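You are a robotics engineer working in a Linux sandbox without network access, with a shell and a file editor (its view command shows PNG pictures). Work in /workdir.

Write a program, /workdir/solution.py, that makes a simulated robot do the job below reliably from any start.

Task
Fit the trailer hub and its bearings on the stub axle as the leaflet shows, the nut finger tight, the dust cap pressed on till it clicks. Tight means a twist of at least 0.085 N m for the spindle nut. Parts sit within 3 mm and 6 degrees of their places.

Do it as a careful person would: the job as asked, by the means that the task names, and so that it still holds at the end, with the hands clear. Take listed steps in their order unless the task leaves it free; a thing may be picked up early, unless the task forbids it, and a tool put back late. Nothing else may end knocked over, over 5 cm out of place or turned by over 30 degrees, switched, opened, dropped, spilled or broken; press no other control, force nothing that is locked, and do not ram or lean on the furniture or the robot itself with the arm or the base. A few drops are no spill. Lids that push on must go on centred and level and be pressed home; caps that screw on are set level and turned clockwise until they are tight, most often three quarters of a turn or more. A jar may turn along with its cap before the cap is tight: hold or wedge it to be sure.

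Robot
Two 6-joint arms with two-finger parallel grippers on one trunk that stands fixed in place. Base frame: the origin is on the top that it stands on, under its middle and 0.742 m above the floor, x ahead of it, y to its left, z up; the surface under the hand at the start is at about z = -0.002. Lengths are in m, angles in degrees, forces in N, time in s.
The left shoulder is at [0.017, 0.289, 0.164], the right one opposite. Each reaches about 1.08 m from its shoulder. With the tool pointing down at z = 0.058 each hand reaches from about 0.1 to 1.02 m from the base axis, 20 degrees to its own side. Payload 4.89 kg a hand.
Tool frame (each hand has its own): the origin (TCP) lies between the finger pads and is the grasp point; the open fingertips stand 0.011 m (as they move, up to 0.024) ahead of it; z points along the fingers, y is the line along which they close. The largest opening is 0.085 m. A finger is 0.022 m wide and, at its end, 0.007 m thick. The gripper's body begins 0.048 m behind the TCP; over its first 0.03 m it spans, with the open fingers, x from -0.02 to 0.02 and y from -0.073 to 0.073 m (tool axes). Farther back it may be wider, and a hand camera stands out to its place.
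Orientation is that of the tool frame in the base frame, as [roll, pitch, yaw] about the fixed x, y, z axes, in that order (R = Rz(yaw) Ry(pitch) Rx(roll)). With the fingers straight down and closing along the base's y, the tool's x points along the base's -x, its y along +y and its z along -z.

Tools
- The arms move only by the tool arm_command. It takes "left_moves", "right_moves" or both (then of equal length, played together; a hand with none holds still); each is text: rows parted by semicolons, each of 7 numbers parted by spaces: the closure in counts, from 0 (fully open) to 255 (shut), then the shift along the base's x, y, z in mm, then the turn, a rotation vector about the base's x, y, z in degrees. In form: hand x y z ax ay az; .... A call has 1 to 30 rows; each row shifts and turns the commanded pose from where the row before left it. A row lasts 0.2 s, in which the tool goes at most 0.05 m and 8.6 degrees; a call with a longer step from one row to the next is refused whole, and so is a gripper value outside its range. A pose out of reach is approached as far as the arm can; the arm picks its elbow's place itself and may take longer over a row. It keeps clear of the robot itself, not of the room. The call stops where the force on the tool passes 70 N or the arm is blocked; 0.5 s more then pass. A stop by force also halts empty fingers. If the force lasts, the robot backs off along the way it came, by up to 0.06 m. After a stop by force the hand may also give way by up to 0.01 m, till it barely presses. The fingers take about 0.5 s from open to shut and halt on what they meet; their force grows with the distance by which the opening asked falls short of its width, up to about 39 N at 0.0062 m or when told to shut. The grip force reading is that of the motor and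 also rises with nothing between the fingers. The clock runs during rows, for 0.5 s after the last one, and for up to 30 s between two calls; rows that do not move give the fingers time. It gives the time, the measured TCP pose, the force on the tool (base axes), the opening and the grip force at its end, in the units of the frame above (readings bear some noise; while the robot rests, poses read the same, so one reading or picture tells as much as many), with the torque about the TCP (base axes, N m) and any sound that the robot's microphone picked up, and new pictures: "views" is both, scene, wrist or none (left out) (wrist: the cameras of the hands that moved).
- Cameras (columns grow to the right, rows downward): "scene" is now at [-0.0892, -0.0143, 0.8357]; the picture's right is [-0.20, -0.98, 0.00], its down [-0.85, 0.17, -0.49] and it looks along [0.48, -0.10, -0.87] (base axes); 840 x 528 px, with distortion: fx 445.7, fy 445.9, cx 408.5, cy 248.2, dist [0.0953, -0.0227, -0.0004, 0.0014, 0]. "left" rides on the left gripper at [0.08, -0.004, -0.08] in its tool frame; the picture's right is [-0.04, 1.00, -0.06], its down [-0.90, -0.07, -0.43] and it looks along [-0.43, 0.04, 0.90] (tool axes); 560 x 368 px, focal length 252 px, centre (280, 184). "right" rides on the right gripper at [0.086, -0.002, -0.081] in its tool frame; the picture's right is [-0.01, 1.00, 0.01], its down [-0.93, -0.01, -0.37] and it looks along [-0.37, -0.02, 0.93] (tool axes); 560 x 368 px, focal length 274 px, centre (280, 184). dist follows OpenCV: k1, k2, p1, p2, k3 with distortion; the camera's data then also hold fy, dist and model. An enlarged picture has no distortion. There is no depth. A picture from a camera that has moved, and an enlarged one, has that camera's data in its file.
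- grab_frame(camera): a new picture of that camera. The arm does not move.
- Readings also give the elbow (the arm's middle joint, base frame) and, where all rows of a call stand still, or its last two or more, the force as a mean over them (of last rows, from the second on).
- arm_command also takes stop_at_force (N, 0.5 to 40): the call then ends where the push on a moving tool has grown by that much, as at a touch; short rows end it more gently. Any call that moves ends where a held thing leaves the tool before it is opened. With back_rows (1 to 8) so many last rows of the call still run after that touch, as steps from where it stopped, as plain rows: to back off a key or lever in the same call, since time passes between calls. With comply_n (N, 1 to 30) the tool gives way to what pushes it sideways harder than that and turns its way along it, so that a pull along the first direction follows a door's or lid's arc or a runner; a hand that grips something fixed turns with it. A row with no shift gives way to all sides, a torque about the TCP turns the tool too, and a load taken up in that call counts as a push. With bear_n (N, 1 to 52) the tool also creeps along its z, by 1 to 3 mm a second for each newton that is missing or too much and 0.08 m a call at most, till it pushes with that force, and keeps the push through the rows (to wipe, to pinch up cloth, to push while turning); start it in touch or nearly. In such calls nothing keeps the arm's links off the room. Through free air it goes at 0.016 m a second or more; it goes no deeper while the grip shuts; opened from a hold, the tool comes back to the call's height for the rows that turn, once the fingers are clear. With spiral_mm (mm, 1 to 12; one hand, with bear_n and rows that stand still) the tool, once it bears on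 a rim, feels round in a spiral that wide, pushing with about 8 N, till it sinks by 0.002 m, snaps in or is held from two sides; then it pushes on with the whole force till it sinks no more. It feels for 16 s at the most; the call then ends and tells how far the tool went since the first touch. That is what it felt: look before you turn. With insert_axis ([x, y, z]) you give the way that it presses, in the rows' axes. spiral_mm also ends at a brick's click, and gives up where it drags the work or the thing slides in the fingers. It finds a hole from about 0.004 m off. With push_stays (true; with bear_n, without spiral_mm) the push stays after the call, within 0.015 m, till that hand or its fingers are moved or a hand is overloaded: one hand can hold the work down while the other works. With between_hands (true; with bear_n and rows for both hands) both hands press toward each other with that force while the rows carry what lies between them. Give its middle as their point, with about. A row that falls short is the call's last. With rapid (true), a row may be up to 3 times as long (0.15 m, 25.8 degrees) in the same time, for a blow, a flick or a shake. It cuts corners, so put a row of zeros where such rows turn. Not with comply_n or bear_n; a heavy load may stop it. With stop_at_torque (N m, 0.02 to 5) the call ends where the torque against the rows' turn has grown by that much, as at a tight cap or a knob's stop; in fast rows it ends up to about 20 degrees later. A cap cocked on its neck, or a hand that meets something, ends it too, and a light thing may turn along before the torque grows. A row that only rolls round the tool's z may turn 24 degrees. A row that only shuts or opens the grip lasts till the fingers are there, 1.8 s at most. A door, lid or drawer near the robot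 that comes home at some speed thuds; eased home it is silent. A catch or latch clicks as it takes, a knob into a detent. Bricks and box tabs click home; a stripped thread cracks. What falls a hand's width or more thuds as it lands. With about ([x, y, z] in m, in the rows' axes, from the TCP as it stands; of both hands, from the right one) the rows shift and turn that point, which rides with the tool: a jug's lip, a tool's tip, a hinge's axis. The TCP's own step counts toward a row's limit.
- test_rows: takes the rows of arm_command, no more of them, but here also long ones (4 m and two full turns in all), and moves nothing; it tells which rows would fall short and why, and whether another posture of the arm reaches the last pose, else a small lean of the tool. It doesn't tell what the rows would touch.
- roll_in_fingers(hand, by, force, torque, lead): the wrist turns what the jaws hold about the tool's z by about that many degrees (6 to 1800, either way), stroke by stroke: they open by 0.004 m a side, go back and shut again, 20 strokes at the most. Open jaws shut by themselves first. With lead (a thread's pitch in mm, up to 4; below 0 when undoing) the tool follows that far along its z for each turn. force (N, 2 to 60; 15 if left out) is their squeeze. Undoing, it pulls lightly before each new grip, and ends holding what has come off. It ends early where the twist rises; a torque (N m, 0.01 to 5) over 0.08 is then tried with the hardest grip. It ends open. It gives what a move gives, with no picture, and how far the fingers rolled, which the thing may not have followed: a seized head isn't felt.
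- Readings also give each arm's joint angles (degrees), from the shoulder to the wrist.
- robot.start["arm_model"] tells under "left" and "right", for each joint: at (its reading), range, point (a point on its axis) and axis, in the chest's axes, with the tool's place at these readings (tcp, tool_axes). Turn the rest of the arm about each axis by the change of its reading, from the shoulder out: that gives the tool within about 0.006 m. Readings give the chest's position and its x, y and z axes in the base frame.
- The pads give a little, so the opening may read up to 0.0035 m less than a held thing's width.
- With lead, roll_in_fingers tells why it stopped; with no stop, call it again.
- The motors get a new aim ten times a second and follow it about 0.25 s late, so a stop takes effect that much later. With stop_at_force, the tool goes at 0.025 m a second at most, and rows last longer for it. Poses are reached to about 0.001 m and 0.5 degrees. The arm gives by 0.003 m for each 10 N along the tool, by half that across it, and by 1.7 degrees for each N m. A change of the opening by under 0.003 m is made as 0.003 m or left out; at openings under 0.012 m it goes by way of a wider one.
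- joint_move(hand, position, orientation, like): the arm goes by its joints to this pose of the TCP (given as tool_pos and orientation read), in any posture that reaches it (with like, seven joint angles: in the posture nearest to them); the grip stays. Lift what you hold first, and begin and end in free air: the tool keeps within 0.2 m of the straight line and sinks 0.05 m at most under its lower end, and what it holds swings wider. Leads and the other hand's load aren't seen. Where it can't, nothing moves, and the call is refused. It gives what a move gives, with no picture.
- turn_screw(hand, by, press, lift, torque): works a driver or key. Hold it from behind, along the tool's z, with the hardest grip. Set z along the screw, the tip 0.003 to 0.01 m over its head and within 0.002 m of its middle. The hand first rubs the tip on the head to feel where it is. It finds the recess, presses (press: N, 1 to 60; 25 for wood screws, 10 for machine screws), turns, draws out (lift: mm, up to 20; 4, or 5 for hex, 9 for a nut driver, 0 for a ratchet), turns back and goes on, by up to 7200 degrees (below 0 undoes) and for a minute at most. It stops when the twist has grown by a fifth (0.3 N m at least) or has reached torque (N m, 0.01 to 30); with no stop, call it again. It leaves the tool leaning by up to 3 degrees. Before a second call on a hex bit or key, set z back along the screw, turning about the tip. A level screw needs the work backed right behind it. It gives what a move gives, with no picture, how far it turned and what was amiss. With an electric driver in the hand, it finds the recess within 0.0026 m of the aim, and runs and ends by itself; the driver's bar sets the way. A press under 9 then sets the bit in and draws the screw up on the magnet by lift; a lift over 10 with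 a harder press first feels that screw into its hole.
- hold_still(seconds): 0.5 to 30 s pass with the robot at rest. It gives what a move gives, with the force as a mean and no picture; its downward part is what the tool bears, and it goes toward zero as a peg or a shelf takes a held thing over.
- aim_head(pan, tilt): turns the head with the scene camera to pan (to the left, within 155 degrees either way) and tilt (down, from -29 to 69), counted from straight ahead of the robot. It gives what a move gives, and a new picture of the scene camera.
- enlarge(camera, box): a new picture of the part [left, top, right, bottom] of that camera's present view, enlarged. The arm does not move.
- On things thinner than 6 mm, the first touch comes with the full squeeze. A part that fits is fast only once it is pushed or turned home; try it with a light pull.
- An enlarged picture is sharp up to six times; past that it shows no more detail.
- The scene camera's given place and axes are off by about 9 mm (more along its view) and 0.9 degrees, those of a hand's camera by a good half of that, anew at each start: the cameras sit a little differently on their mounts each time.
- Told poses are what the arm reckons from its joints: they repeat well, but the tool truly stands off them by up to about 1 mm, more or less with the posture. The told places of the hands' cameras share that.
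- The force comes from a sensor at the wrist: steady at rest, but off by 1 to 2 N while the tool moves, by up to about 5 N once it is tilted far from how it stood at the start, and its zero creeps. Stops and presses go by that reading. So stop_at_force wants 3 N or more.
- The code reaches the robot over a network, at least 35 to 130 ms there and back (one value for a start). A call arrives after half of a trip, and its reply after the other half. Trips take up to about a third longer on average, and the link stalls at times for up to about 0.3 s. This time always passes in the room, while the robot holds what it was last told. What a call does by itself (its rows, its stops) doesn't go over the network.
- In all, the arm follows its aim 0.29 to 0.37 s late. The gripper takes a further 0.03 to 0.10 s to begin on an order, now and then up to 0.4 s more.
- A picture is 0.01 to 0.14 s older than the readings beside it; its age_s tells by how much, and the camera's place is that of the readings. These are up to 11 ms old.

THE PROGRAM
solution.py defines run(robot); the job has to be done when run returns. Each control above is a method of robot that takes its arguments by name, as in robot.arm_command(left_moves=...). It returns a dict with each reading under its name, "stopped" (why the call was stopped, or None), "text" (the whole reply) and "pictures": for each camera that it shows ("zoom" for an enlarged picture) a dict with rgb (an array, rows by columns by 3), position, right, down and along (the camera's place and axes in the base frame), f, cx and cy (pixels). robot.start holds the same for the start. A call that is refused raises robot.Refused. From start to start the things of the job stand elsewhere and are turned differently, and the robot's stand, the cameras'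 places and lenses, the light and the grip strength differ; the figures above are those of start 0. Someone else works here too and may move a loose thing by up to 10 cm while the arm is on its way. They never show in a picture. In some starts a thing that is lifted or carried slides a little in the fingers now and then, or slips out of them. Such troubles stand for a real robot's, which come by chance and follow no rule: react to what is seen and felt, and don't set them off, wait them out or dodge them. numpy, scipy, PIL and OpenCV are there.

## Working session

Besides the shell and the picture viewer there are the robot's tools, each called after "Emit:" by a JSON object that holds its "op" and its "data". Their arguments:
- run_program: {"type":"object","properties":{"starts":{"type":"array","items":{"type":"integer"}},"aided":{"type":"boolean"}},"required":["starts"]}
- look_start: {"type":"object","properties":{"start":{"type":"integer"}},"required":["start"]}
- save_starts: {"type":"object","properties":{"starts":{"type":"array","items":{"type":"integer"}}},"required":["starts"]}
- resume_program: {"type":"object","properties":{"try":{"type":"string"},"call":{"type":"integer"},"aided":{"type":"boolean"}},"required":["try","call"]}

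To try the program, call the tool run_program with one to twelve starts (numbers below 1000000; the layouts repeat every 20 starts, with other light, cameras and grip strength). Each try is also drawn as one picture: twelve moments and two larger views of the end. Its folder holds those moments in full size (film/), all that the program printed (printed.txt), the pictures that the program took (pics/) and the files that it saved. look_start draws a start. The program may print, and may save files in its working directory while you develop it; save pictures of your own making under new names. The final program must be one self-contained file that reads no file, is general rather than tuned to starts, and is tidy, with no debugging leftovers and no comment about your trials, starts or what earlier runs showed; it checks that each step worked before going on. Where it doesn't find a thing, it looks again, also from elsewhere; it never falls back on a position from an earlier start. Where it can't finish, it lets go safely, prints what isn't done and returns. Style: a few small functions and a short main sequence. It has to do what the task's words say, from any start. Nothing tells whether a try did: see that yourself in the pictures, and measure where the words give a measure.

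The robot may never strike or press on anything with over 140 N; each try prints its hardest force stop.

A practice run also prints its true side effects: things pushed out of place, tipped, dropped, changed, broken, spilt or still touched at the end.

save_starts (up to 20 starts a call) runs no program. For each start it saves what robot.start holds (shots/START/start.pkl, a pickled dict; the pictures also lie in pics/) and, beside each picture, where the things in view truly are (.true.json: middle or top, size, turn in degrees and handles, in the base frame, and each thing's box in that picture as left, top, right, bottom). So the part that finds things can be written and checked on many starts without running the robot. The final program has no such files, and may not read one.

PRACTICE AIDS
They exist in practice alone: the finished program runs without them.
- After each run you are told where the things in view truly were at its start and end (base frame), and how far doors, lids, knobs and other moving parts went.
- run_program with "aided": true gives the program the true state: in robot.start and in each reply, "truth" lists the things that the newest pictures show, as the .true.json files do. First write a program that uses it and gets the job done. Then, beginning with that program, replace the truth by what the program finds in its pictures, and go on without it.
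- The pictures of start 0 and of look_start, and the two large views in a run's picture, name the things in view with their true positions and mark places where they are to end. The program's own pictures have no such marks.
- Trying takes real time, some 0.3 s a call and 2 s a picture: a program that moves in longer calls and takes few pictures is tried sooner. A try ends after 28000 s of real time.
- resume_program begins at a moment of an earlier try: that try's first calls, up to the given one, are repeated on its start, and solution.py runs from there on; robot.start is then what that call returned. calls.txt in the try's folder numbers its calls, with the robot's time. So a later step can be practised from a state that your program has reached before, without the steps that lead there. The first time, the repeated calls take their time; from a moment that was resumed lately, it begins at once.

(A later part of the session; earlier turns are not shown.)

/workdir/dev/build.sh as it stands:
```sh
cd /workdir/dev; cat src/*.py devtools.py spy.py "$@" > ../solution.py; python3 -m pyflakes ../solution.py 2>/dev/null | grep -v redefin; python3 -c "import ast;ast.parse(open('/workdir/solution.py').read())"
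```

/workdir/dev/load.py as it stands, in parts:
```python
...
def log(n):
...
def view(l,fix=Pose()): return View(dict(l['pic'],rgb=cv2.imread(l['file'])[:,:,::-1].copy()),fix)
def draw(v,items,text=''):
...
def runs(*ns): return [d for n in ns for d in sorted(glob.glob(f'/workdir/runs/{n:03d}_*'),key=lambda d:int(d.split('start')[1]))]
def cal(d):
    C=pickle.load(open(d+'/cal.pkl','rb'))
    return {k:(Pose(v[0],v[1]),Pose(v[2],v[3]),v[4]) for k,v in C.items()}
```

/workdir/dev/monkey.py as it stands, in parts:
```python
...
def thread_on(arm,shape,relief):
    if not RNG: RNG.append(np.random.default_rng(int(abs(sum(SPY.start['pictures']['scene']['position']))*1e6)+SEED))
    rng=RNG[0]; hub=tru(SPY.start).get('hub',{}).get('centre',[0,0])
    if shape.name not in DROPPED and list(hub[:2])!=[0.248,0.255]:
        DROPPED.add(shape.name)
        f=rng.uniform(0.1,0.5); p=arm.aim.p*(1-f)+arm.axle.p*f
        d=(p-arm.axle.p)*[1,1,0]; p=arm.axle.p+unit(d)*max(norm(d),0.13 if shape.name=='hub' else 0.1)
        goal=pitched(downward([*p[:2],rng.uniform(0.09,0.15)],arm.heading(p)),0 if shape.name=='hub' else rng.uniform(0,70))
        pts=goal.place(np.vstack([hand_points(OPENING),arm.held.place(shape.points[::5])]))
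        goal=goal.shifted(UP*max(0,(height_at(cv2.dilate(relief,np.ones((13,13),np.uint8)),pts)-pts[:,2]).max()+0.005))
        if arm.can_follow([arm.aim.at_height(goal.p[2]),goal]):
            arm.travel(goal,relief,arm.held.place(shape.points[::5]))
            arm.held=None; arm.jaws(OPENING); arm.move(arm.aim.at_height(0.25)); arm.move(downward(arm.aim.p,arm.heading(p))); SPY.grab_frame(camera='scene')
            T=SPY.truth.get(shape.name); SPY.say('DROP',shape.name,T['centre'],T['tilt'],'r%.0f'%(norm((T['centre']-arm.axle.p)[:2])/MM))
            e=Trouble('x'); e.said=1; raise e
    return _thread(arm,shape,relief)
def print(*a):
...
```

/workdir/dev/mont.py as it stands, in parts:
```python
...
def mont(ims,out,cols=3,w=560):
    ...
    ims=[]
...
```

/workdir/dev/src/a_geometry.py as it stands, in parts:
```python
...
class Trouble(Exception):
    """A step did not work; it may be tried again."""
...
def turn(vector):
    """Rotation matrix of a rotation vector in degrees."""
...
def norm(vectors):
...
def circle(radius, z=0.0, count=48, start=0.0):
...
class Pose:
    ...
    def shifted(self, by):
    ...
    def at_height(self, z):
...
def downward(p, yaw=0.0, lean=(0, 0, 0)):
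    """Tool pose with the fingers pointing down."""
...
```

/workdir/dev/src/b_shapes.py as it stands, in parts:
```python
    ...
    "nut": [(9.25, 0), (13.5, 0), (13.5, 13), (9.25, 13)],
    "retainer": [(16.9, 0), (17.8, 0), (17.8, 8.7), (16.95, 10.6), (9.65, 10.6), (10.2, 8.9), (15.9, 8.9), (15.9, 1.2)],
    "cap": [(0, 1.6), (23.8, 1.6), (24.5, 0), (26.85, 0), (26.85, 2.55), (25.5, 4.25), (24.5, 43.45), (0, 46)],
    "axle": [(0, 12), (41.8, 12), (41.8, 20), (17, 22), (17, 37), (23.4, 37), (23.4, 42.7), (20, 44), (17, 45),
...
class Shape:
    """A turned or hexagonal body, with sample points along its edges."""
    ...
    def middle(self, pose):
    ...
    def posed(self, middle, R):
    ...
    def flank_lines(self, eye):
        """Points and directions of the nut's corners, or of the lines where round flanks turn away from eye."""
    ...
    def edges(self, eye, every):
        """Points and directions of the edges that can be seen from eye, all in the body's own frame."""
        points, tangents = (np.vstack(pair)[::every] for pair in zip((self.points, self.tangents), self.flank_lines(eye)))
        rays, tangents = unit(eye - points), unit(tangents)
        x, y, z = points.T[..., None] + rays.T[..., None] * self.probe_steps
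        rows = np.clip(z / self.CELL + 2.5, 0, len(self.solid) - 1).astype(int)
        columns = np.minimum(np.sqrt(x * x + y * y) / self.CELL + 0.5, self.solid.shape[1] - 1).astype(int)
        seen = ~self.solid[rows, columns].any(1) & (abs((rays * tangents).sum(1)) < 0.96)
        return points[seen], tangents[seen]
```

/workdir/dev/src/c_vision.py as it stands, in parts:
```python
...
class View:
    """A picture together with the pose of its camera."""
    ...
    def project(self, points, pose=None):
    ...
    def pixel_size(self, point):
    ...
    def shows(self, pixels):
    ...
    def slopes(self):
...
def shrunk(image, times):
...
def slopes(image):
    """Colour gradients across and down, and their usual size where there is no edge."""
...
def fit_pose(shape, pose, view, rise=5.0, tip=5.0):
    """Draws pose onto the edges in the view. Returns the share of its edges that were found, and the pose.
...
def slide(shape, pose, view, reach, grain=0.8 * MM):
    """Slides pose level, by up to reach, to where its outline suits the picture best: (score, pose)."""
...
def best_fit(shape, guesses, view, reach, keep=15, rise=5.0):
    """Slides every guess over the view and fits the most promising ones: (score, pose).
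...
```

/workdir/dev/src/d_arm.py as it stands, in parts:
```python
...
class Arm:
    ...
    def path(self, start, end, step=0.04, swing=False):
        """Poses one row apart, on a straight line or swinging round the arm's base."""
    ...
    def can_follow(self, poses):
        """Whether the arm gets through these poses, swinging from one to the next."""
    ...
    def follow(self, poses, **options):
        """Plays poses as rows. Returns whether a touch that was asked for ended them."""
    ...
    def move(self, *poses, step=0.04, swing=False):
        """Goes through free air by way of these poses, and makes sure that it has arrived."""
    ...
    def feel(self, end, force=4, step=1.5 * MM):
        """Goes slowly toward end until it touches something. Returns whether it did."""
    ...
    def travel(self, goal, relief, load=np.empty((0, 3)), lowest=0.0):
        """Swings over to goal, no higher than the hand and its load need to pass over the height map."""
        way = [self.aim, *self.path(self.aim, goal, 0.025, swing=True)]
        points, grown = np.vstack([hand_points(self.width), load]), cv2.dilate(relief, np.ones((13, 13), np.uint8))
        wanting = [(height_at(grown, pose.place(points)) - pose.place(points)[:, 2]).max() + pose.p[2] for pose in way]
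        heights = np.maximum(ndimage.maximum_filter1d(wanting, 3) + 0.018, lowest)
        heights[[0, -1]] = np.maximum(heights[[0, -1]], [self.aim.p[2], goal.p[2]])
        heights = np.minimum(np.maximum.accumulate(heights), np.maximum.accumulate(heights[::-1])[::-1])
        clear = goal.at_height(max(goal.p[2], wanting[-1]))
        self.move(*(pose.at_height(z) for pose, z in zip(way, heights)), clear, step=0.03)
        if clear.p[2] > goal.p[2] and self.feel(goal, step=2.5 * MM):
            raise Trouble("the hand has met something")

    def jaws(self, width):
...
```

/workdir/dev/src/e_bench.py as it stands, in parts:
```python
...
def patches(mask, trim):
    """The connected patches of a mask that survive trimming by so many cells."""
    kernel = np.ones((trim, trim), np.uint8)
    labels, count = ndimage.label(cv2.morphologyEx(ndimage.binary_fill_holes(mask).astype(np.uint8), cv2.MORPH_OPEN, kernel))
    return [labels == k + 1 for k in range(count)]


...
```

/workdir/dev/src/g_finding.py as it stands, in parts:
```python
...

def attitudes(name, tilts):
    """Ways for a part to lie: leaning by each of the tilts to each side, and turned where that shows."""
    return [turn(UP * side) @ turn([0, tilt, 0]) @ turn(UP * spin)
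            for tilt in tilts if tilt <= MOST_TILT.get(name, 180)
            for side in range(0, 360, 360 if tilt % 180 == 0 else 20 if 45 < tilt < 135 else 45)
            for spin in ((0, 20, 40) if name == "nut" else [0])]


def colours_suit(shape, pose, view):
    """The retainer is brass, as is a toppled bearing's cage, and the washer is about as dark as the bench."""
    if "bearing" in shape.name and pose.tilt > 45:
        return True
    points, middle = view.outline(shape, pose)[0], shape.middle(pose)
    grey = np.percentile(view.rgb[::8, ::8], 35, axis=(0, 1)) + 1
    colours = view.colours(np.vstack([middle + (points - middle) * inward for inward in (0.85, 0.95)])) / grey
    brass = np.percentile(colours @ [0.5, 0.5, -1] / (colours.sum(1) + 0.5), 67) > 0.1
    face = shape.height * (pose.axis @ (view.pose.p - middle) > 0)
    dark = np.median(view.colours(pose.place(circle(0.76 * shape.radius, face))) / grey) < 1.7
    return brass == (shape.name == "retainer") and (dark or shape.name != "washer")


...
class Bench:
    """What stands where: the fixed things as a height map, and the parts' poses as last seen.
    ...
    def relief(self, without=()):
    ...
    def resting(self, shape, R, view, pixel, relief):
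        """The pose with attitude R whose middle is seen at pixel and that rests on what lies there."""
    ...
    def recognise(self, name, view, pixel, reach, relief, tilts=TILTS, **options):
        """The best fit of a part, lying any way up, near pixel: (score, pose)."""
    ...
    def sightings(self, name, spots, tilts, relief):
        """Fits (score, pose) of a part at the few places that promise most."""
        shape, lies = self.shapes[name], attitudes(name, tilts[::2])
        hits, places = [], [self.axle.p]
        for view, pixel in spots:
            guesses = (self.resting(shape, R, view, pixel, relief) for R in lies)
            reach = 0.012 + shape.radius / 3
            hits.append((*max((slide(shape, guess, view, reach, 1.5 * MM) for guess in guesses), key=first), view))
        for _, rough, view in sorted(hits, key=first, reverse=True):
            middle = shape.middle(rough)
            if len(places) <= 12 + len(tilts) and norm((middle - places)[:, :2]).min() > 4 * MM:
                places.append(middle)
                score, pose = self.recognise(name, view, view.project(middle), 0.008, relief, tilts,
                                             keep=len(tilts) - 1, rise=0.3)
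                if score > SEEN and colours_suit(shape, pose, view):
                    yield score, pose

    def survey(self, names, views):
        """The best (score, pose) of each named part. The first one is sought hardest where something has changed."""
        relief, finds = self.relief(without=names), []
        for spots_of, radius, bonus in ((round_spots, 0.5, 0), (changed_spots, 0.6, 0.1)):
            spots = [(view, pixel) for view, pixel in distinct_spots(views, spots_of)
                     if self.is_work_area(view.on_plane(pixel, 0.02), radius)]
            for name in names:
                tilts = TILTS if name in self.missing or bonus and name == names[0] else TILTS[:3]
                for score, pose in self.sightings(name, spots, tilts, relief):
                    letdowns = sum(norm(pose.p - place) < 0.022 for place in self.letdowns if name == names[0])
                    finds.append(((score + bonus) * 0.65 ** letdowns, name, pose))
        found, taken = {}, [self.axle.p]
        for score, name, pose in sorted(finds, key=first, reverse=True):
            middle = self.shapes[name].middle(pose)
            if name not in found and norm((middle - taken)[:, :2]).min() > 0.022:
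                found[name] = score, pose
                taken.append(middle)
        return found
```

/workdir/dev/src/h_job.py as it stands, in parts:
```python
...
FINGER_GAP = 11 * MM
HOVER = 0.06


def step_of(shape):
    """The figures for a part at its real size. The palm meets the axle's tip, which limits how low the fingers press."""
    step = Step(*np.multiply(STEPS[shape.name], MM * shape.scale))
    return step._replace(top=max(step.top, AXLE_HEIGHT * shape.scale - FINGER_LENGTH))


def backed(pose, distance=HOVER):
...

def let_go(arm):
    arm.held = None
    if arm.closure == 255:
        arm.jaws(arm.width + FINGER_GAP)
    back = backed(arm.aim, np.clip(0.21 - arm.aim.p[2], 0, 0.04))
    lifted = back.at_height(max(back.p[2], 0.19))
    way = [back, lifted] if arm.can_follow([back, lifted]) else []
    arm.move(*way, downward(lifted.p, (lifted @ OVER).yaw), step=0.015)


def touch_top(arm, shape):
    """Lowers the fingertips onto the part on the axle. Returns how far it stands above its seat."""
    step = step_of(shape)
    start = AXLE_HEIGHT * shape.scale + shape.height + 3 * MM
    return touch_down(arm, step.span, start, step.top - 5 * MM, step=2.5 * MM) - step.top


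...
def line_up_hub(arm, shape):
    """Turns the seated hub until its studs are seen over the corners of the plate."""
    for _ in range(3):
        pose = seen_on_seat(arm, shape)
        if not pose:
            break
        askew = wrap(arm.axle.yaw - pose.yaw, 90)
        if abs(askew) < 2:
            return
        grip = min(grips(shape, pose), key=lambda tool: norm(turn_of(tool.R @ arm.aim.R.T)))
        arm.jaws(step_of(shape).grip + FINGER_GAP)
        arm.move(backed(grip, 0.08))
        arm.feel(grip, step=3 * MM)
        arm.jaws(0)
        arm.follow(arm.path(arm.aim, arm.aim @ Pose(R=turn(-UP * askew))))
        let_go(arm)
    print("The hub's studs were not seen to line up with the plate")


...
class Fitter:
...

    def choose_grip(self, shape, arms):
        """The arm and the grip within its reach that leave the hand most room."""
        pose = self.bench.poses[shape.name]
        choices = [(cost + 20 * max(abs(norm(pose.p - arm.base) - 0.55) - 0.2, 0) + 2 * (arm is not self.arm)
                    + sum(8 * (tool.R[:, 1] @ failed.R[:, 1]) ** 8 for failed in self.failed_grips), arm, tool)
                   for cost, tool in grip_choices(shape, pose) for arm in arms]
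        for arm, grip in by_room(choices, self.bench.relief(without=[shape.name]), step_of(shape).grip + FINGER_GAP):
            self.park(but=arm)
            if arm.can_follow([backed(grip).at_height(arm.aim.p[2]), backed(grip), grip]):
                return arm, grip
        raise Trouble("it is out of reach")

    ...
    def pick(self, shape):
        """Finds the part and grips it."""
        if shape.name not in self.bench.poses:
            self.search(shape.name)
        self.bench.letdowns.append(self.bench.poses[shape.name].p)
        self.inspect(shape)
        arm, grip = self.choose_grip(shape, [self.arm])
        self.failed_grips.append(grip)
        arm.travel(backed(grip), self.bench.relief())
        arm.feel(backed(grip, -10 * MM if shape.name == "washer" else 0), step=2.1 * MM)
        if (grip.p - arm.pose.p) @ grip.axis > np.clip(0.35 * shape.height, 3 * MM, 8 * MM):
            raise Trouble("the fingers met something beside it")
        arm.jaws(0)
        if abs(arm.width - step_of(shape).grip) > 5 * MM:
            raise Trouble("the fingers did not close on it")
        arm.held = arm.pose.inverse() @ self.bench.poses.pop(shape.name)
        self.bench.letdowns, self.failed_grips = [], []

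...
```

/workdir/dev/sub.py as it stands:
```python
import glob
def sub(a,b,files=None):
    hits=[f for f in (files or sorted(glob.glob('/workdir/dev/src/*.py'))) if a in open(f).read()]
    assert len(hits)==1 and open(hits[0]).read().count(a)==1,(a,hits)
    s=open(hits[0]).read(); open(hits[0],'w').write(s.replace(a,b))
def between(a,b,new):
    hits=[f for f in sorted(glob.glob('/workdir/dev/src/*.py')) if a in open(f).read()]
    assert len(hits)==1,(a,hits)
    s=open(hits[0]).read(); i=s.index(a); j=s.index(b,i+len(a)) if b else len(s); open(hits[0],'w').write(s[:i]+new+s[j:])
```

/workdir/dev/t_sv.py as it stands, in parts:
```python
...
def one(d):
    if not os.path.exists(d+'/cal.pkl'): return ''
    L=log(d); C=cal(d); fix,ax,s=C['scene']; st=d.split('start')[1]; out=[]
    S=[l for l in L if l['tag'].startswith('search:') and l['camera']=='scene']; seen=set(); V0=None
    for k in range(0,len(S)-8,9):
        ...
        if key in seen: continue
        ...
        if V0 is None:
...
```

```bash
cd /workdir/dev; cat > t4.py <<'E'
from load import *
n='cap'; S=[]
for d in runs(30,31):
    L=log(d); C=cal(d); fix,ax,s=C['scene']; st=d.split('start')[1]; B=None
    for l in L:
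        if l['tag']!='inspect:cap': continue
        t=l['truth'].get(n)
        if not t or t['tilt']<50: continue
        v=view(l,C[l['camera']][0])
        if abs(v.project(np.array(t['centre']))/v.size-.5).max()>.2: continue
        B=B or Bench(view([l for l in L if l['tag']=='calibrate:'][-1],fix),ax,s)
        S.append((B,v,t,f'{st}@{l["n"]}'))
_a=attitudes
for step,tilts in ((20,TILTS),(10,TILTS),(20,(0,90,180)),(10,(0,90,180)),(5,(0,90,180))):
    def attitudes(name,tilts): return [turn(UP*side)@turn([0,tilt,0]) for tilt in tilts for side in range(0,360,360 if tilt%180==0 else step if 45<tilt<135 else 45)]
    o=[];ims=[]
    for B,v,t,nm in S:
        sc,P=B.recognise(n,v,v.project(np.array(t['centre']))+5,0.015,B.relief(),tilts); o.append('%.2f/%.0f'%(sc,P.tilt)); ims.append(draw(v,[(B.shapes[n],P)],nm))
    print(step,len(tilts),*o)
    if step==20 and len(tilts)>3: mont(ims[:9],'a.png',3,480)
E
python3 t4.py
```

```text
20 9 0.40/91 0.19/87 0.21/81 0.08/0 0.33/84 0.22/102 0.65/180 0.59/179 0.62/180 0.44/91 0.69/180 0.33/91
10 9 0.40/91 0.19/87 0.21/81 0.08/0 0.33/84 0.22/102 0.65/180 0.59/179 0.62/180 0.44/91 0.69/180 0.33/91
20 3 0.40/91 0.16/89 0.14/90 0.08/0 0.17/91 0.19/91 0.65/180 0.58/180 0.60/180 0.44/91 0.69/180 0.32/91
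10 3 0.40/91 0.16/89 0.14/90 0.08/0 0.17/91 0.19/91 0.65/180 0.58/180 0.60/180 0.44/91 0.69/180 0.32/91
5 3 0.40/91 0.16/89 0.14/90 0.08/0 0.17/91 0.19/91 0.65/180 0.58/180 0.60/180 0.44/91 0.69/180 0.32/91
```

View /workdir/dev/a.png

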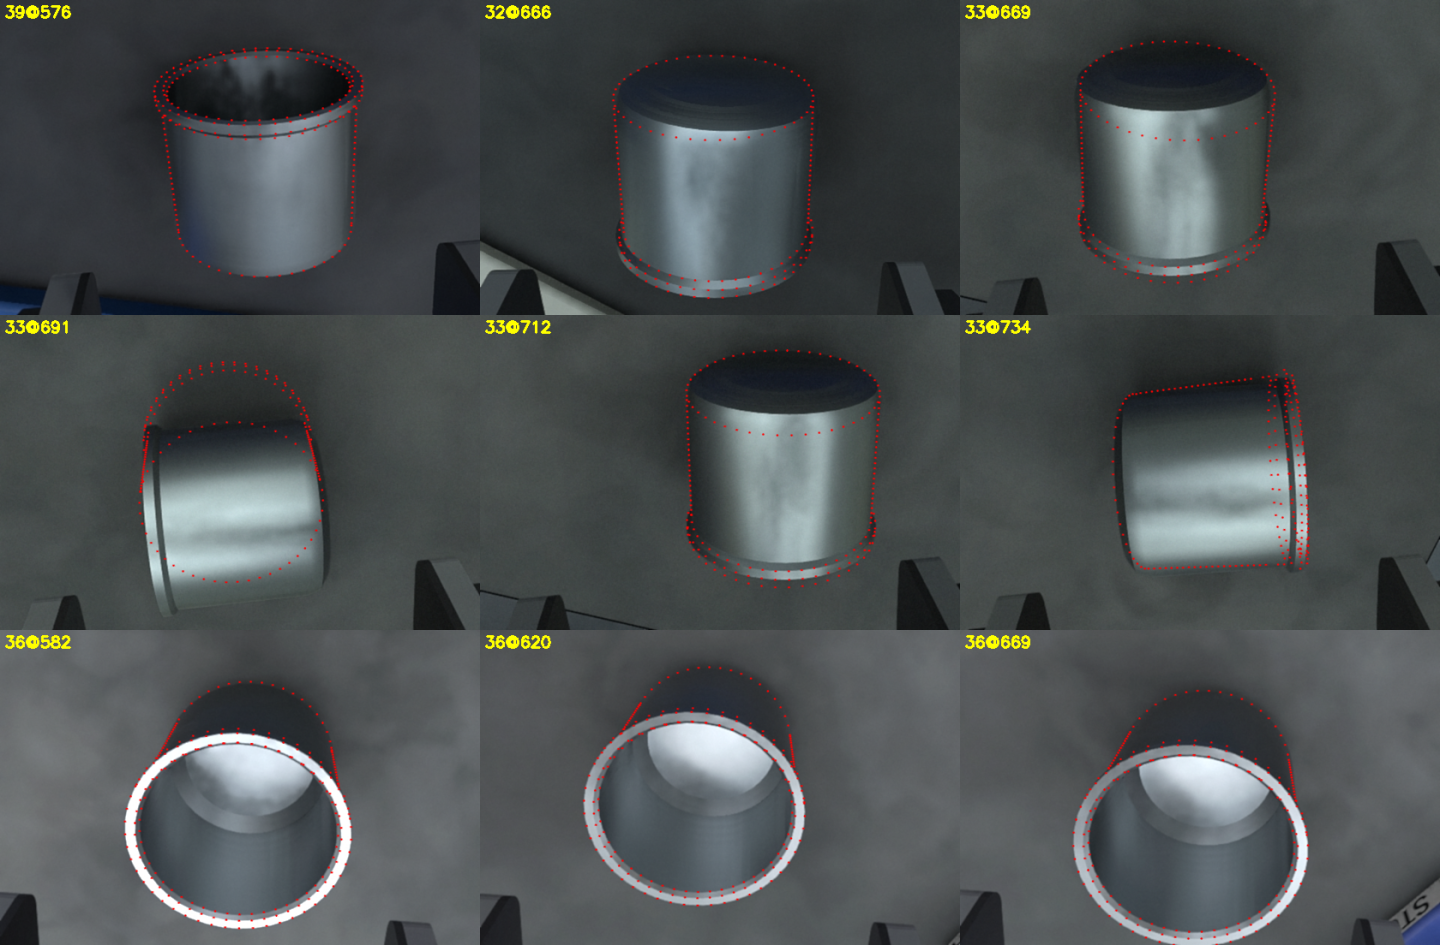

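```bash
cd /workdir/dev; sed -i '/^_a=attitudes/,$d' t4.py; cat >> t4.py <<'E'
for k,sig in ((0,3),(1,3),(3,3),(3,5),(10,3),(10,5)):
    def response(self, shrink):
        if shrink not in self.responses:
            across, down, grain = slopes(shrunk(self.smooth, shrink))
            xx, xy, yy = (across * across).sum(2), (across * down).sum(2), (down * down).sum(2)
            usual = xx+yy+k*cv2.GaussianBlur(xx+yy,(0,0),sig)+(5*grain)**2
            maps = [np.uint8(255 * np.maximum((xx - yy) * cos + 2 * xy * sin, 0) / usual) for cos, sin, _ in circle(1, count=8).tolist()]
            self.responses[shrink] = np.pad(maps, ((0, 0), (BORDER, BORDER), (BORDER, BORDER)))
        return self.responses[shrink]
    View.response=response; o=[]
    for B,v,t,nm in S:
        v.responses={}
        sc,P=B.recognise(n,v,v.project(np.array(t['centre']))+5,0.015,B.relief()); o.append('%.2f/%.0f'%(sc,P.tilt))
    print(k,sig,*o)
o=[]
for B,v,t,nm in S:
    sh=B.shapes[n]; o.append('%.2f'%max(fit_pose(sh,sh.posed(np.array(t['centre'])+[dx,dy,0],turn(UP*y)@turn([0,t['tilt'],0])),v)[0] for y in range(0,360 if t['tilt']<120 else 1,6) for dx,dy in ((0,0),)))
print(o)
E
python3 t4.py
```

```text
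0 3 0.40/91 0.19/87 0.21/81 0.08/0 0.33/84 0.22/102 0.65/180 0.59/179 0.62/180 0.44/91 0.69/180 0.33/91
1 3 0.38/91 0.16/89 0.21/81 0.11/93 0.34/84 0.22/102 0.65/180 0.59/179 0.62/180 0.44/91 0.69/180 0.32/91
3 3 0.38/91 0.16/89 0.22/81 0.11/93 0.34/84 0.22/102 0.65/180 0.59/179 0.62/180 0.44/91 0.69/180 0.32/91
3 5 0.38/91 0.16/89 0.22/81 0.10/168 0.33/84 0.22/102 0.64/180 0.59/179 0.62/180 0.44/91 0.69/180 0.32/91
10 3 0.38/91 0.16/79 0.22/81 0.11/93 0.22/85 0.24/100 0.65/180 0.59/179 0.62/180 0.44/91 0.69/180 0.33/91
10 5 0.38/91 0.17/81 0.22/81 0.10/94 0.33/84 0.24/100 0.64/180 0.59/179 0.62/180 0.44/91 0.69/180 0.32/91
['0.40', '0.36', '0.42', '0.23', '0.39', '0.24', '0.64', '0.58', '0.61', '0.45', '0.69', '0.33']
```

```bash
cd /workdir/dev; sed -i '/^for k,sig/,$d' t4.py; cp t4.py t4h.py; cat >> t4.py <<'E'
ims=[]
for B,v,t,nm in S[1:6]:
    sh=B.shapes[n]; c=np.array(t['centre']); sc,P=max((fit_pose(sh,sh.posed(c,turn(UP*y)@turn([0,t['tilt'],0])),v) for y in range(0,360,6)),key=first)
    G=B.resting(sh,P.R,v,v.project(c)+5,B.relief()); s1,Q=slide(sh,G,v,0.015); s2,Q2=slide(sh,P,v,0.015); s3,_=slide(sh,P,v,0.0001)
    print(nm,round(sc,2),(sh.middle(P)-c)/MM,(sh.middle(G)-c)/MM,round(s1),(sh.middle(Q)-c)/MM,round(s2),(sh.middle(Q2)-c)/MM,round(s3))
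    ims.append(draw(v,[(sh,P)],nm)); ims.append(cv2.cvtColor(cv2.resize(v.response(round(.8*MM/v.pixel_size(c))).max(0)[100:-100,100:-100],tuple(v.size)),cv2.COLOR_GRAY2BGR))
mont(ims[:6],'a.png',2,480)
E
python3 t4.py
```

```text
32@666 0.36 [ 0.3047 -0.29    0.722 ] [-1.1313 -2.0156 -1.2782] 134 [-0.8165 -1.011  -1.2782] 133 [ 0.3063 -0.3025  0.722 ] 133
33@669 0.42 [ 1.1071 -0.2758  0.5593] [-1.815   1.6765 -1.8122] 136 [ 0.6751  0.8798 -1.8122] 132 [1.9783 0.0139 0.5593] 132
33@691 0.23 [ 1.0034 -0.1276  0.4834] [-2.0442 -1.9134 -1.8122] 103 [ 5.5636  1.7162 -1.8122] 96 [0.8227 0.5596 0.4834] 96
33@712 0.39 [ 1.2512 -0.4351  0.4145] [-2.132   1.5405 -1.8122] 127 [ 1.0922  0.9724 -1.8122] 139 [ 1.2309 -0.4403  0.4145] 139
33@734 0.24 [-0.0961 -0.9427  0.0356] [0.8402 1.4522 0.1878] 134 [-0.8525 -1.2579  0.1878] 136 [-1.0345 -0.5154  0.0356] 136
```

View /workdir/dev/a.png

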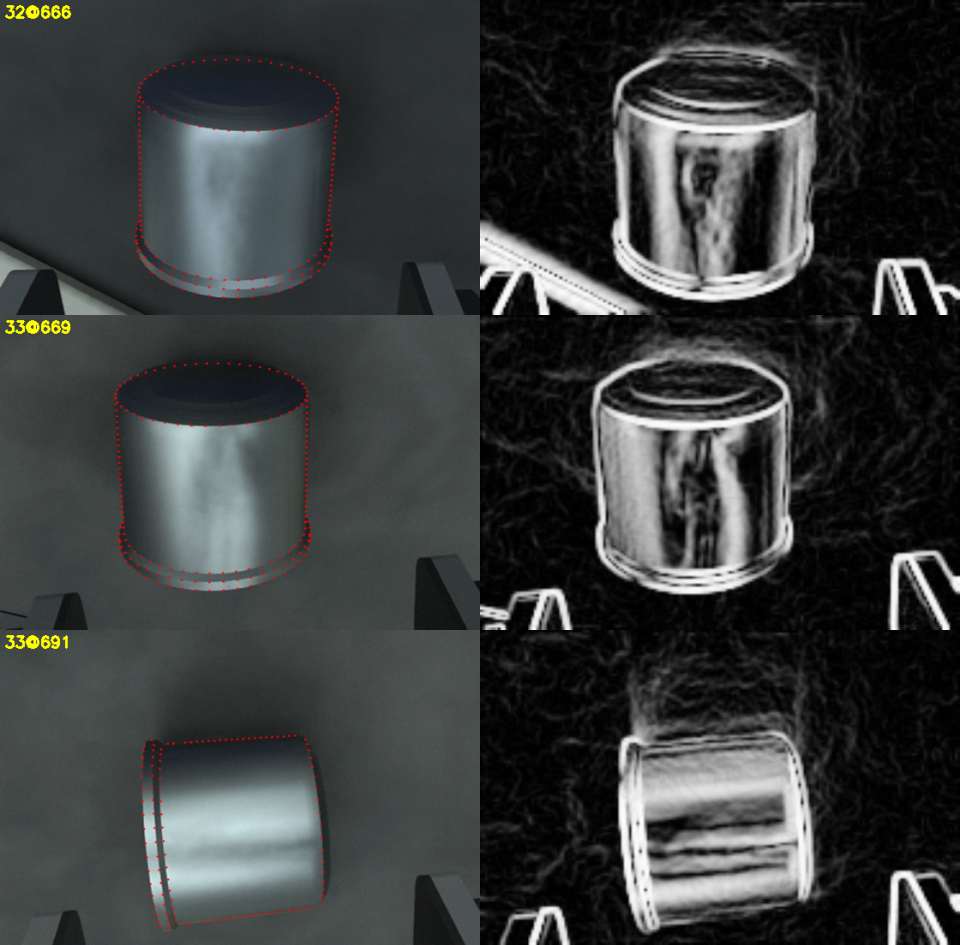

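```bash
cd /workdir/dev; cp t4h.py t4.py; cat >> t4.py <<'E'
import load
for step,step2 in ((20,20),(15,15),(10,10),(10,30),(6,30)):
    def attitudes(name,tilts): return [turn(UP*side)@turn([0,tilt,0]) for tilt in tilts for side in range(0,360,360 if tilt%180==0 else step if tilt==90 else step2 if 45<tilt<135 else 45)]
    load.attitudes=attitudes; o=[]; t0=time.time()
    for B,v,t,nm in S:
        sc,P=B.recognise(n,v,v.project(np.array(t['centre']))+5,0.015,B.relief()); o.append('%.2f/%.0f'%(sc,P.tilt))
    print(step,step2,*o,round((time.time()-t0)/len(S),2))
E
python3 t4.py; sed -i "s/S=\[l for l in L if l\['tag'\].startswith('search:') and l\['camera'\]=='scene'\]/S=[l for l in L if l['tag'].startswith(('search:','head_views')) and l['camera']=='scene']/" t_sv.py; grep -n "head_views\|> search" ../runs/031_start35/trace.txt | head -8
```

```text
20 20 0.40/91 0.19/87 0.21/81 0.08/0 0.33/84 0.22/102 0.65/180 0.59/179 0.62/180 0.44/91 0.69/180 0.33/91 0.17
15 15 0.39/91 0.36/91 0.42/91 0.15/101 0.35/84 0.22/102 0.65/180 0.59/179 0.62/180 0.44/91 0.69/180 0.33/91 0.17
10 10 0.40/91 0.36/91 0.42/91 0.08/102 0.35/84 0.26/90 0.65/180 0.59/179 0.62/180 0.44/91 0.69/180 0.33/91 0.18
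10 30 0.40/91 0.36/91 0.42/91 0.08/0 0.35/90 0.23/91 0.65/180 0.59/179 0.62/180 0.44/91 0.69/180 0.33/91 0.16
6 30 0.39/91 0.36/91 0.42/91 0.24/93 0.35/90 0.24/91 0.65/180 0.59/179 0.62/180 0.44/91 0.69/180 0.33/91 0.17
102:# > search:large bearing
103:# > head_views:
147:# > search:large bearing
148:# > head_views:
188:# > search:large bearing
189:# > head_views:
366:# > search:hub
367:# > head_views:
```

```bash
cd /workdir/dev; cat > t_sv.py <<'E'
# python3 t_sv.py first|later RUN... : surveys again offline
from load import *
import multiprocessing as mp
cv2.setNumThreads(1)
def one(d):
    if not os.path.exists(d+'/cal.pkl'): return ''
    L=log(d); C=cal(d); fix,ax,s=C['scene']; st=d.split('start')[1]; out=[]
    NAME={}; cur=None
    for l in open(d+'/trace.txt'):
        if l.startswith('# > search:'): cur=l[11:].strip()
        elif l.startswith('# > inspect'): cur=None
        elif l[0].isdigit(): NAME[int(l.split()[0])]=cur
    S=[l for l in L if l['tag'].startswith(('search:','head_views')) and l['camera']=='scene']; seen=set(); V0=None
    for k in range(0,len(S)-8,9):
        G=S[k:k+9]; n=NAME[G[0]['n']]; T={}; [T.update(l['truth']) for l in G]
        if n is None: V0=[view(l,fix) for l in G]; continue
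        key=(n,tuple(np.round(T[n]['centre'],2)) if n in T else None)
        if key in seen: continue
        seen.add(key); V=[view(l,fix) for l in G]
        if V0 is None:
            V0=V
            if sys.argv[1]=='later': continue
        elif sys.argv[1]=='first': break
        else:
            for v,e in zip(V,V0): v.earlier=e
        B=Bench(view([l for l in L if l['tag']=='calibrate:'][-1],fix),ax,s); names=list(STEPS); i=names.index(n)
        for m in names[:i]: B.poses[m]=ax.shifted(UP*step_of(B.shapes[m]).seat)
        ALL=[]; f=B.sightings
        def g(name,*a):
            for r in f(name,*a): ALL.append((name,*r)); yield r
        B.sightings=g
        t=time.process_time(); R=B.survey(names[i:],V); t=time.process_time()-t
        ok=lambda m,P: m in T and norm(B.shapes[m].middle(P)-T[m]['centre'])<0.012
        bad=[m[:3] for m in names[i:] if m in T and not(m in R and ok(m,R[m][1]))]
        false=max([sc for m,sc,P in ALL if m==n and not any(norm(B.shapes[m].middle(P)-T[o]['centre'])<0.022 for o in T)],default=0)
        if sys.argv[1]=='first': out.append(f"{st} {min(R[m][0] for m in R):.2f}"+(' BAD '+','.join(bad) if bad else '')+';'); continue
        out.append(f"{st}@{G[0]['n']} {n[:3]} "+(f"{R[n][0]*100:.0f} t{R[n][1].tilt:.0f}" if n in R else '-')+(f"/{T[n]['tilt']}" if n in T else ' gone')+(f" f{false*100:.0f}" if false else '')+(' BAD '+','.join(bad) if bad else '')+';')
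    return ' '.join(out).replace(' t0/0','').replace(f'; {st}@','; @')
with mp.Pool(2) as p: print(' '.join(x for x in p.map(one,runs(*map(int,sys.argv[2:])),1) if x))
E
cat > e.py <<'E'
from sub import *
between('def attitudes(name, tilts):','def colours_suit','''def attitudes(name, tilts):
    """Ways for a part to lie: leaning by each of the tilts to each side, and turned where that shows."""
    apart = {0: 360, 78: 20, 90: 6 if name == "cap" else 20, 102: 20, 180: 360}
    return [turn(UP * side) @ turn([0, tilt, 0]) @ turn(UP * spin)
            for tilt in tilts if tilt <= MOST_TILT.get(name, 180)
            for side in range(0, 360, apart.get(tilt, 45)) for spin in ((0, 20, 40) if name == "nut" else [0])]


def credibility(shape, pose, view, score):
    """A find counts for more where the earlier picture shows nothing like it; else for less if it is toppled."""
    if view.earlier and fit_pose(shape, pose, view.earlier, rise=0.3)[0] < 0.6 * score:
        return 1.3
    return 1 if pose.tilt < 45 else 0.75


''')
sub('''                    yield score, pose
''','''                    yield score * credibility(shape, pose, view, score), pose
''')
sub('for spots_of, radius, bonus in ((round_spots, 0.5, 0), (changed_spots, 0.6, 0.1)):','for spots_of, radius in ((round_spots, 0.5), (changed_spots, 0.6)):')
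sub('''                tilts = TILTS if name in self.missing or bonus and name == names[0] else TILTS[:3]
                for score, pose in self.sightings(name, spots, tilts, relief):''','''                hardest = name in self.missing or (spots_of is changed_spots and name == names[0])
                for score, pose in self.sightings(name, spots, TILTS if hardest else TILTS[:3], relief):''')
sub('((score + bonus) * 0.65','(score * 0.65')
E
python3 e.py; time python3 t_sv.py later 31
```

```text
Still running in the background as job /tmp/bash_jobs.1000/2fc248059551 (pid 7670).
```

```bash
cat /tmp/bash_jobs.1000/2fc248059551/std*
```

```text
real	13m14.955s
user	25m55.234s
sys	0m1.020s
32@111 lar 75; @171 hub 72; @243 sma 89 t179 gone f89; @314 sma 79; @378 was 74; @461 nut 84 t20/180; @537 ret 64 t177 gone f64; @651 cap 48 t91/91; 33@110 lar 41 t102/103 f29; @186 hub 75; @258 sma 75 t178 gone f75; @338 was 68 t0/180; @383 nut 86 f24; @415 nut 71 t0 gone f71; @535 ret 65 t0 gone f65; @588 cap 44 t89/91; @756 cap 58; 34@108 lar 83 t179/180 f22; @201 hub 68 t3/3; @276 sma 91; @338 was 71 t0 gone f71; @401 nut 88 t1/0; @485 ret 81 t177/180; @541 ret 82 t179/180; 35@114 lar 70 t179 gone f70; @141 lar 78 t180/180; @272 hub 71; @347 sma 78; @424 was 60; @479 nut -/0 BAD nut; @569 ret 82 t178/180; @606 ret 82 t176/180; @691 cap 59; 36@108 lar 74 t8/8 BAD was; @165 hub 49; @187 hub 65; @258 sma 57 t79/77; @350 was 56 t0/180; @408 nut 60 t89/90; @501 ret 77; @562 cap 84 t180/180; @606 cap 93 t19/180; @720 cap 57 t5/0; 37@108 lar 69; @174 hub 66; @247 sma 64; @307 was 62; @363 nut 78 t2/0; @435 ret 75; @491 cap 49; 39@106 lar 69 t161/161; @191 hub 67; @222 hub 69; @295 sma 66; @361 was 48 t0/180; @418 nut - gone; 40@111 lar 78 t179/180; @208 hub 68; @235 hub 66 t3/3; @314 sma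 77; @381 was 54 t0/180; @435 nut 76; @524 ret 76; @581 cap 83 t180/180;
```

```bash
cd /workdir/dev; cat > e.py <<'E'
from sub import *
between('def let_go(arm):','def touch_top','''def let_go(arm):
    """Opens the fingers and lifts the hand clear, feeling its way at first."""
    arm.held = None
    if arm.closure == 255:
        arm.jaws(arm.width + FINGER_GAP)
    back = backed(arm.aim, 0.03)
    if arm.aim.p[2] < CLEAR_HEIGHT and arm.can_follow([back, back.shifted(UP * 0.02)]):
        arm.feel(back, force=8, step=5 * MM)
        if arm.feel(arm.aim.shifted(UP * 0.02), force=8, step=5 * MM):
            raise Trouble("the hand is caught")
    lifted = arm.aim.at_height(max(arm.aim.p[2], CLEAR_HEIGHT))
    way = [lifted] if arm.can_follow([lifted]) else []
    arm.move(*way, downward(lifted.p, (lifted @ OVER).yaw), step=0.015)


''')
sub('HOVER = 0.06\n','HOVER = 0.06\nCLEAR_HEIGHT = 0.19\n')
sub('''        clear = goal.at_height(max(goal.p[2], wanting[-1]))
        self.move(*(pose.at_height(z) for pose, z in zip(way, heights)), clear, step=0.03)
        if clear.p[2] > goal.p[2] and self.feel(goal, step=2.5 * MM):
            raise Trouble("the hand has met something")
''','''        self.move(*(pose.at_height(z) for pose, z in zip(way, heights)), step=0.03)
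        if heights[-1] > goal.p[2]:
            if self.feel(goal, force=6, step=4 * MM):
                raise Trouble("the hand has met something")
            self.move(goal)
''')
sub('''        arm.feel(backed(grip, -10 * MM if shape.name == "washer" else 0), step=2.1 * MM)
''','''        touched = arm.feel(backed(grip, -10 * MM if shape.name == "washer" else 0), step=2.1 * MM)
''')
sub('''            raise Trouble("the fingers met something beside it")
''','''            raise Trouble("the fingers met something beside it")
        if touched:
            arm.follow([backed(arm.aim, MM)] * 2)
''')
E
python3 e.py; grep -A1 "^487 " ../runs/031_start35/trace.txt | head -1 >/dev/null; awk '/^479 /{p=1} /^530 /{p=0} p' ../runs/031_start35/trace.txt | grep "survey cpu\|inspect:nut nut" | cut -c1-150; grep "DROP nut" ../runs/031_start35/trace.txt; time python3 t_sv.py first 27 28
```

```text
# < survey cpu9.9 nut 0.59 [1.1 1.1 1.5] t13.3/0 y0.0 | ret 0.57 [3.7 0.9 -6.5] t18.2/19 | cap 0.44 [0.9 0.8 -1.4] t0.0/0
# fit inspect:nut nut 0.30 [-0.9 0.4 0.4] t0.0/0 y0.2
# DROP nut [0.093, 0.023, 0.005] 0 r213
2 0.48; 8 0.50; 10 0.41; 12 0.45; 13 0.48; 14 0.53; 15 0.51; 16 0.51; 17 0.48; 18 0.46; 19 0.51; 29 0.45; 20 0.49; 21 0.55; 22 0.48; 23 0.40; 24 0.50; 25 0.47; 26 0.39; 27 0.45; 28 0.52; 29 0.44; 30 0.33; 31 0.50;
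real	5m39.744s
user	11m10.769s
sys	0m1.871s
```

```bash
cd /workdir/dev; grep -B2 "inspect:nut washer" ../runs/031_start35/trace.txt | grep enlarge | cut -c1-60; grep -m1 "survey cpu" ../runs/028_start30/trace.txt | sed -E 's/\[[^]]*\]//g'; cat > t5.py <<'E'
from load import *
ims=[]
d='/workdir/runs/031_start35'; L=log(d); C=cal(d)
l=[l for l in L if l['tag']=='inspect:nut'][-1]; fix,ax,s=C[l['camera']]; v=view(l,fix); t=l['truth']['nut']; sh=Shape('nut',s)
sc,P=best_fit(sh,[sh.posed(np.array(t['centre']),A) for A in attitudes('nut',[0])],v,0.004); ims.append(draw(v,[(sh,P)],'%.2f'%sc))
for st,n in ((30,'cap'),(26,'cap'),(23,'cap')):
    d='/workdir/runs/028_start%d'%st; L=log(d); C=cal(d); fix,ax,s=C['scene']; sh=Shape(n,s)
    G=[l for l in L if l['tag'].startswith('search') and n in l['truth']][:9]; t=G[0]['truth'][n]; c=np.array(t['centre'])
    v=min((view(l,fix) for l in G),key=lambda v:abs(v.project(c)/v.size-.5).max())
    sc,P=best_fit(sh,[sh.posed(c,np.eye(3))],v,0.004,rise=.3); im=draw(v,[(sh,P)]); p=tuple(map(float,v.project(c)))
    im=np.hstack([cv2.resize(cv2.getRectSubPix(x,(140,184),p),None,fx=2,fy=2) for x in (im,v.rgb[:,:,::-1].copy())]); cv2.putText(im,'%.2f'%sc,(5,20),0,.6,(0,255,255),2); ims.append(im)
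mont(ims,'a.png',2,480)
E
python3 t5.py
```

```text
462  (0.7) enlarge  {'camera': 'left', 'box': [197, 134, 349
506  (0.6) enlarge  {'camera': 'left', 'box': [197, 134, 349
# < survey cpu21.7 lar 0.57  t0.0/0 | nut 0.57  t0.0/0 y-0.6 | hub 0.55  t0.0/0 y-0.5 | sma 0.54  t0.0/0 | was 0.51  t0.0/0 | ret 0.48  t0.0/0 | cap 0.35  t0.0/0
```

View /workdir/dev/a.png

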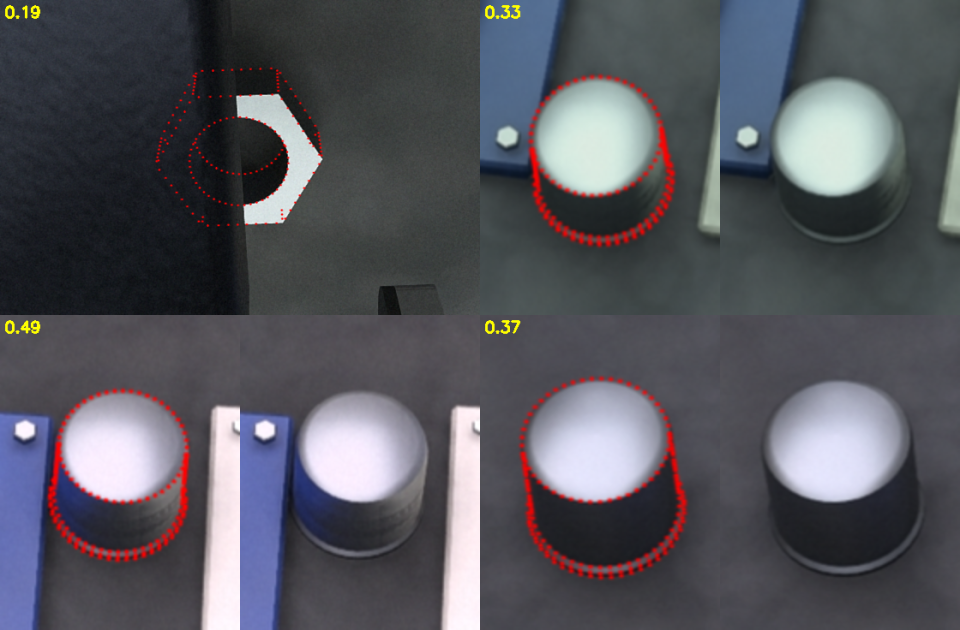

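```bash
cd /workdir/dev; cat > e.py <<'E'
from sub import *
between('''        pose = self.bench.poses[shape.name]
        choices = [(cost + 20''','''        for arm, grip in by_room''','''        pose = self.bench.poses[shape.name]
        choices = [(cost + self.reluctance(arm, tool), arm, tool)
                   for cost, tool in grip_choices(shape, pose) for arm in arms]
''')
sub('''    def choose_grip(self, shape, arms):''','''    def reluctance(self, arm, tool):
        """The cost of an awkward reach, of changing arms, and of repeating a grip that has failed."""
        repeats = sum((tool.R[:, 1] @ failed.R[:, 1]) ** 8
                      for failed in self.failed_grips if norm(tool.p - failed.p) < 0.04)
        return 20 * max(abs(norm(tool.p - arm.base) - 0.55) - 0.2, 0) + 2 * (arm is not self.arm) + 8 * repeats

    def choose_grip(self, shape, arms):''')
sub('''        if not pose:
            raise Trouble("it is not where it was seen")''','''        if not pose:
            self.failed_grips.append(grip)
            raise Trouble("it is not where it was seen")''')
sub('''    "retainer": [(16.9, 0), (17.8, 0), (17.8, 8.7), (16.95, 10.6), (9.65, 10.6), (10.2, 8.9), (15.9, 8.9), (15.9, 1.2)],''','''    "retainer": [(16.9, 0), (17.8, 0), (17.8, 8.7), (16.95, 10.6), (9.65, 10.6), (10.2, 8.9), (15.9, 8.9),
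                 (15.9, 1.2)],''')
sub('''        points, tangents = (np.vstack(pair)[::every] for pair in zip((self.points, self.tangents), self.flank_lines(eye)))
''','''        points, tangents = self.flank_lines(eye)
        points, tangents = np.vstack([self.points, points])[::every], np.vstack([self.tangents, tangents])[::every]
''')
sub('''    kernel = np.ones((trim, trim), np.uint8)
    labels, count = ndimage.label(cv2.morphologyEx(ndimage.binary_fill_holes(mask).astype(np.uint8), cv2.MORPH_OPEN, kernel))
''','''    filled = ndimage.binary_fill_holes(mask).astype(np.uint8)
    labels, count = ndimage.label(cv2.morphologyEx(filled, cv2.MORPH_OPEN, np.ones((trim, trim), np.uint8)))
''')
sub('''The figures for a part at its real size. The palm meets the axle's tip, which limits how low the fingers press.''','''The figures for a part at its real size. The fingers press no lower than leaves the palm on the axle.''')
E
python3 e.py; cat src/*.py | awk 'length>120' ; python3 -m pyflakes <(cat src/*.py) 2>&1 | head; sed -i 's/^SEED=1/SEED=2/; s/arm.move(arm.aim.at_height(0.25)); arm.move(downward(arm.aim.p,arm.heading(p)))/let_go(arm); arm.park()/' monkey.py; sh build.sh monkey.py; df -h /workdir | tail -1
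```

```text
python3.13: No module named pyflakes
/dev/vda        252G  5.4G   76G   7% /
```

Emit:
{"op": "run_program", "data": {"starts": [42,43,45,46,48,50,51,53], "aided": true}}

```text
start 42: the simulator could not run this start; take another

start 43: the simulator could not run this start; take another

start 45: the simulator could not run this start; take another

start 46: the program ran to its end; ended at 3013 s after 1131 calls; force stops 0; side effects: none; picture: runs/033_start46/film.png
truly, at the start (base frame, m): large taper bearing middle [0.452, 0.082, 0.001], turned 130.0 degrees; trailer hub middle [0.288, 0.233, 0.02], turned -141.0 degrees; small taper bearing middle [0.488, -0.282, 0.001], turned 110.0 degrees; thrust washer middle [0.283, -0.084, 0.013], turned -90.0 degrees; nut retainer middle [0.328, -0.261, 0.005], turned 30.0 degrees; spindle nut middle [0.175, 0.024, -0.001], turned 131.0 degrees; dust cap middle [0.367, -0.003, 0.016], turned 125.0 degrees; leaflet middle [0.643, 0.029, 0.12], turned -80.0 degrees
truly, at the end (base frame, m): large taper bearing middle [0.323, 0.097, 0.045], turned -160.0 degrees; trailer hub middle [0.323, 0.097, 0.066], turned 0.0 degrees; small taper bearing middle [0.323, 0.096, 0.091], turned -152.0 degrees; thrust washer middle [0.322, 0.096, 0.1], turned -31.0 degrees; nut retainer middle [0.322, 0.097, 0.114], turned 69.0 degrees; dust cap middle [0.323, 0.097, 0.108], turned 175.0 degrees

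start 48: the simulator could not run this start; take another

start 50: the simulator could not run this start; take another

start 51: the simulator could not run this start; take another

start 53: the simulator could not run this start; take another
```

```bash
ls -d /workdir/runs/033*; for d in /workdir/runs/033*; do echo $d $(ls $d | tr '\n' ' '); tail -n1 $d/trace.txt | cut -c1-120; done; free -m; ps aux --sort=-rss | head -5 | cut -c1-160; dmesg 2>/dev/null | tail -5; cd /workdir/dev; python3 st.py 33 46
```

```text
/workdir/runs/033_start42
/workdir/runs/033_start43
/workdir/runs/033_start45
/workdir/runs/033_start46
/workdir/runs/033_start48
/workdir/runs/033_start50
/workdir/runs/033_start51
/workdir/runs/033_start53
/workdir/runs/033_start42 cal.pkl pics printed.txt solution.py trace.txt
# > reluctance:
/workdir/runs/033_start43 cal.pkl pics printed.txt solution.py trace.txt
# > reluctance:
/workdir/runs/033_start45 cal.pkl pics printed.txt solution.py trace.txt
# > reluctance:
/workdir/runs/033_start46 cal.pkl calls.txt film film.png log.pkl pics printed.txt solution.py trace.txt
# real 6718 s, 592 MB
/workdir/runs/033_start48 cal.pkl pics printed.txt solution.py trace.txt
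# > reluctance:
/workdir/runs/033_start50 cal.pkl pics printed.txt solution.py trace.txt
# > reluctance:
/workdir/runs/033_start51 cal.pkl pics printed.txt solution.py trace.txt
# > reluctance:
/workdir/runs/033_start53 cal.pkl pics printed.txt solution.py trace.txt
# > reluctance:
               total        used        free      shared  buff/cache   available
Mem:            3984         339        3625          13         257        3645
Swap:              0           0           0
USER       PID %CPU %MEM    VSZ   RSS TTY      STAT START   TIME COMMAND
root         1  0.4  0.3  65456 13640 ?        S<Ll 09:10   2:16 /process_api --firecracker-init --addr 0.0.0.0:2024 --max-ws-buffer-size 32768 --block-local-co
agent     8114  0.0  0.1   7112  4212 ?        R    17:32   0:00 ps aux --sort=-rss
agent     8116  0.0  0.0   7696  3412 ?        S    17:32   0:00 cut -c1-160
46:
  @114 large [0.405, -0.041, 0.006] 162 r161: put@140 put@165 thread_on@191 the held thing left the tool([0.21, 0.128, 0.001], 0);
  @276 hub [0.292, 0.246, 0.02] 0 r152:
  @372 small [0.438, -0.221, 0.001] 0 r338:
  @467 washer [0.227, 0.001, -0.005] 0 r135:
  @540 nut [0.216, 0.045, 0.006] 90 r118: put@566
  @699 retainer [0.345, -0.09, 0.009] 180 r188: put@724 inspect@745 notthere([0.159, 0.066, 0.001], 180); put@779 inspect@801 notthere([0.176, 0.04, 0.015], 90); put@831 inspect@852 notthere([0.165, 0.079, 0.001], 180); put@887 inspect@909 notthere([0.152, 0.063, 0.001], 180); put@945 put@972
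  @1045 cap [0.714, -0.278, 0.018] 91 r541: put@1070 set_down@1073 the held thing left the tool([0.769, -0.378, 0.036], 24);
  END lar 1/1/0 hub 1/0/0 sma 1/1/0 was 1/-0/0 nut 1/-0/180 ret 0/-0/0 cap 1/-0/0 yaw -0.5
```

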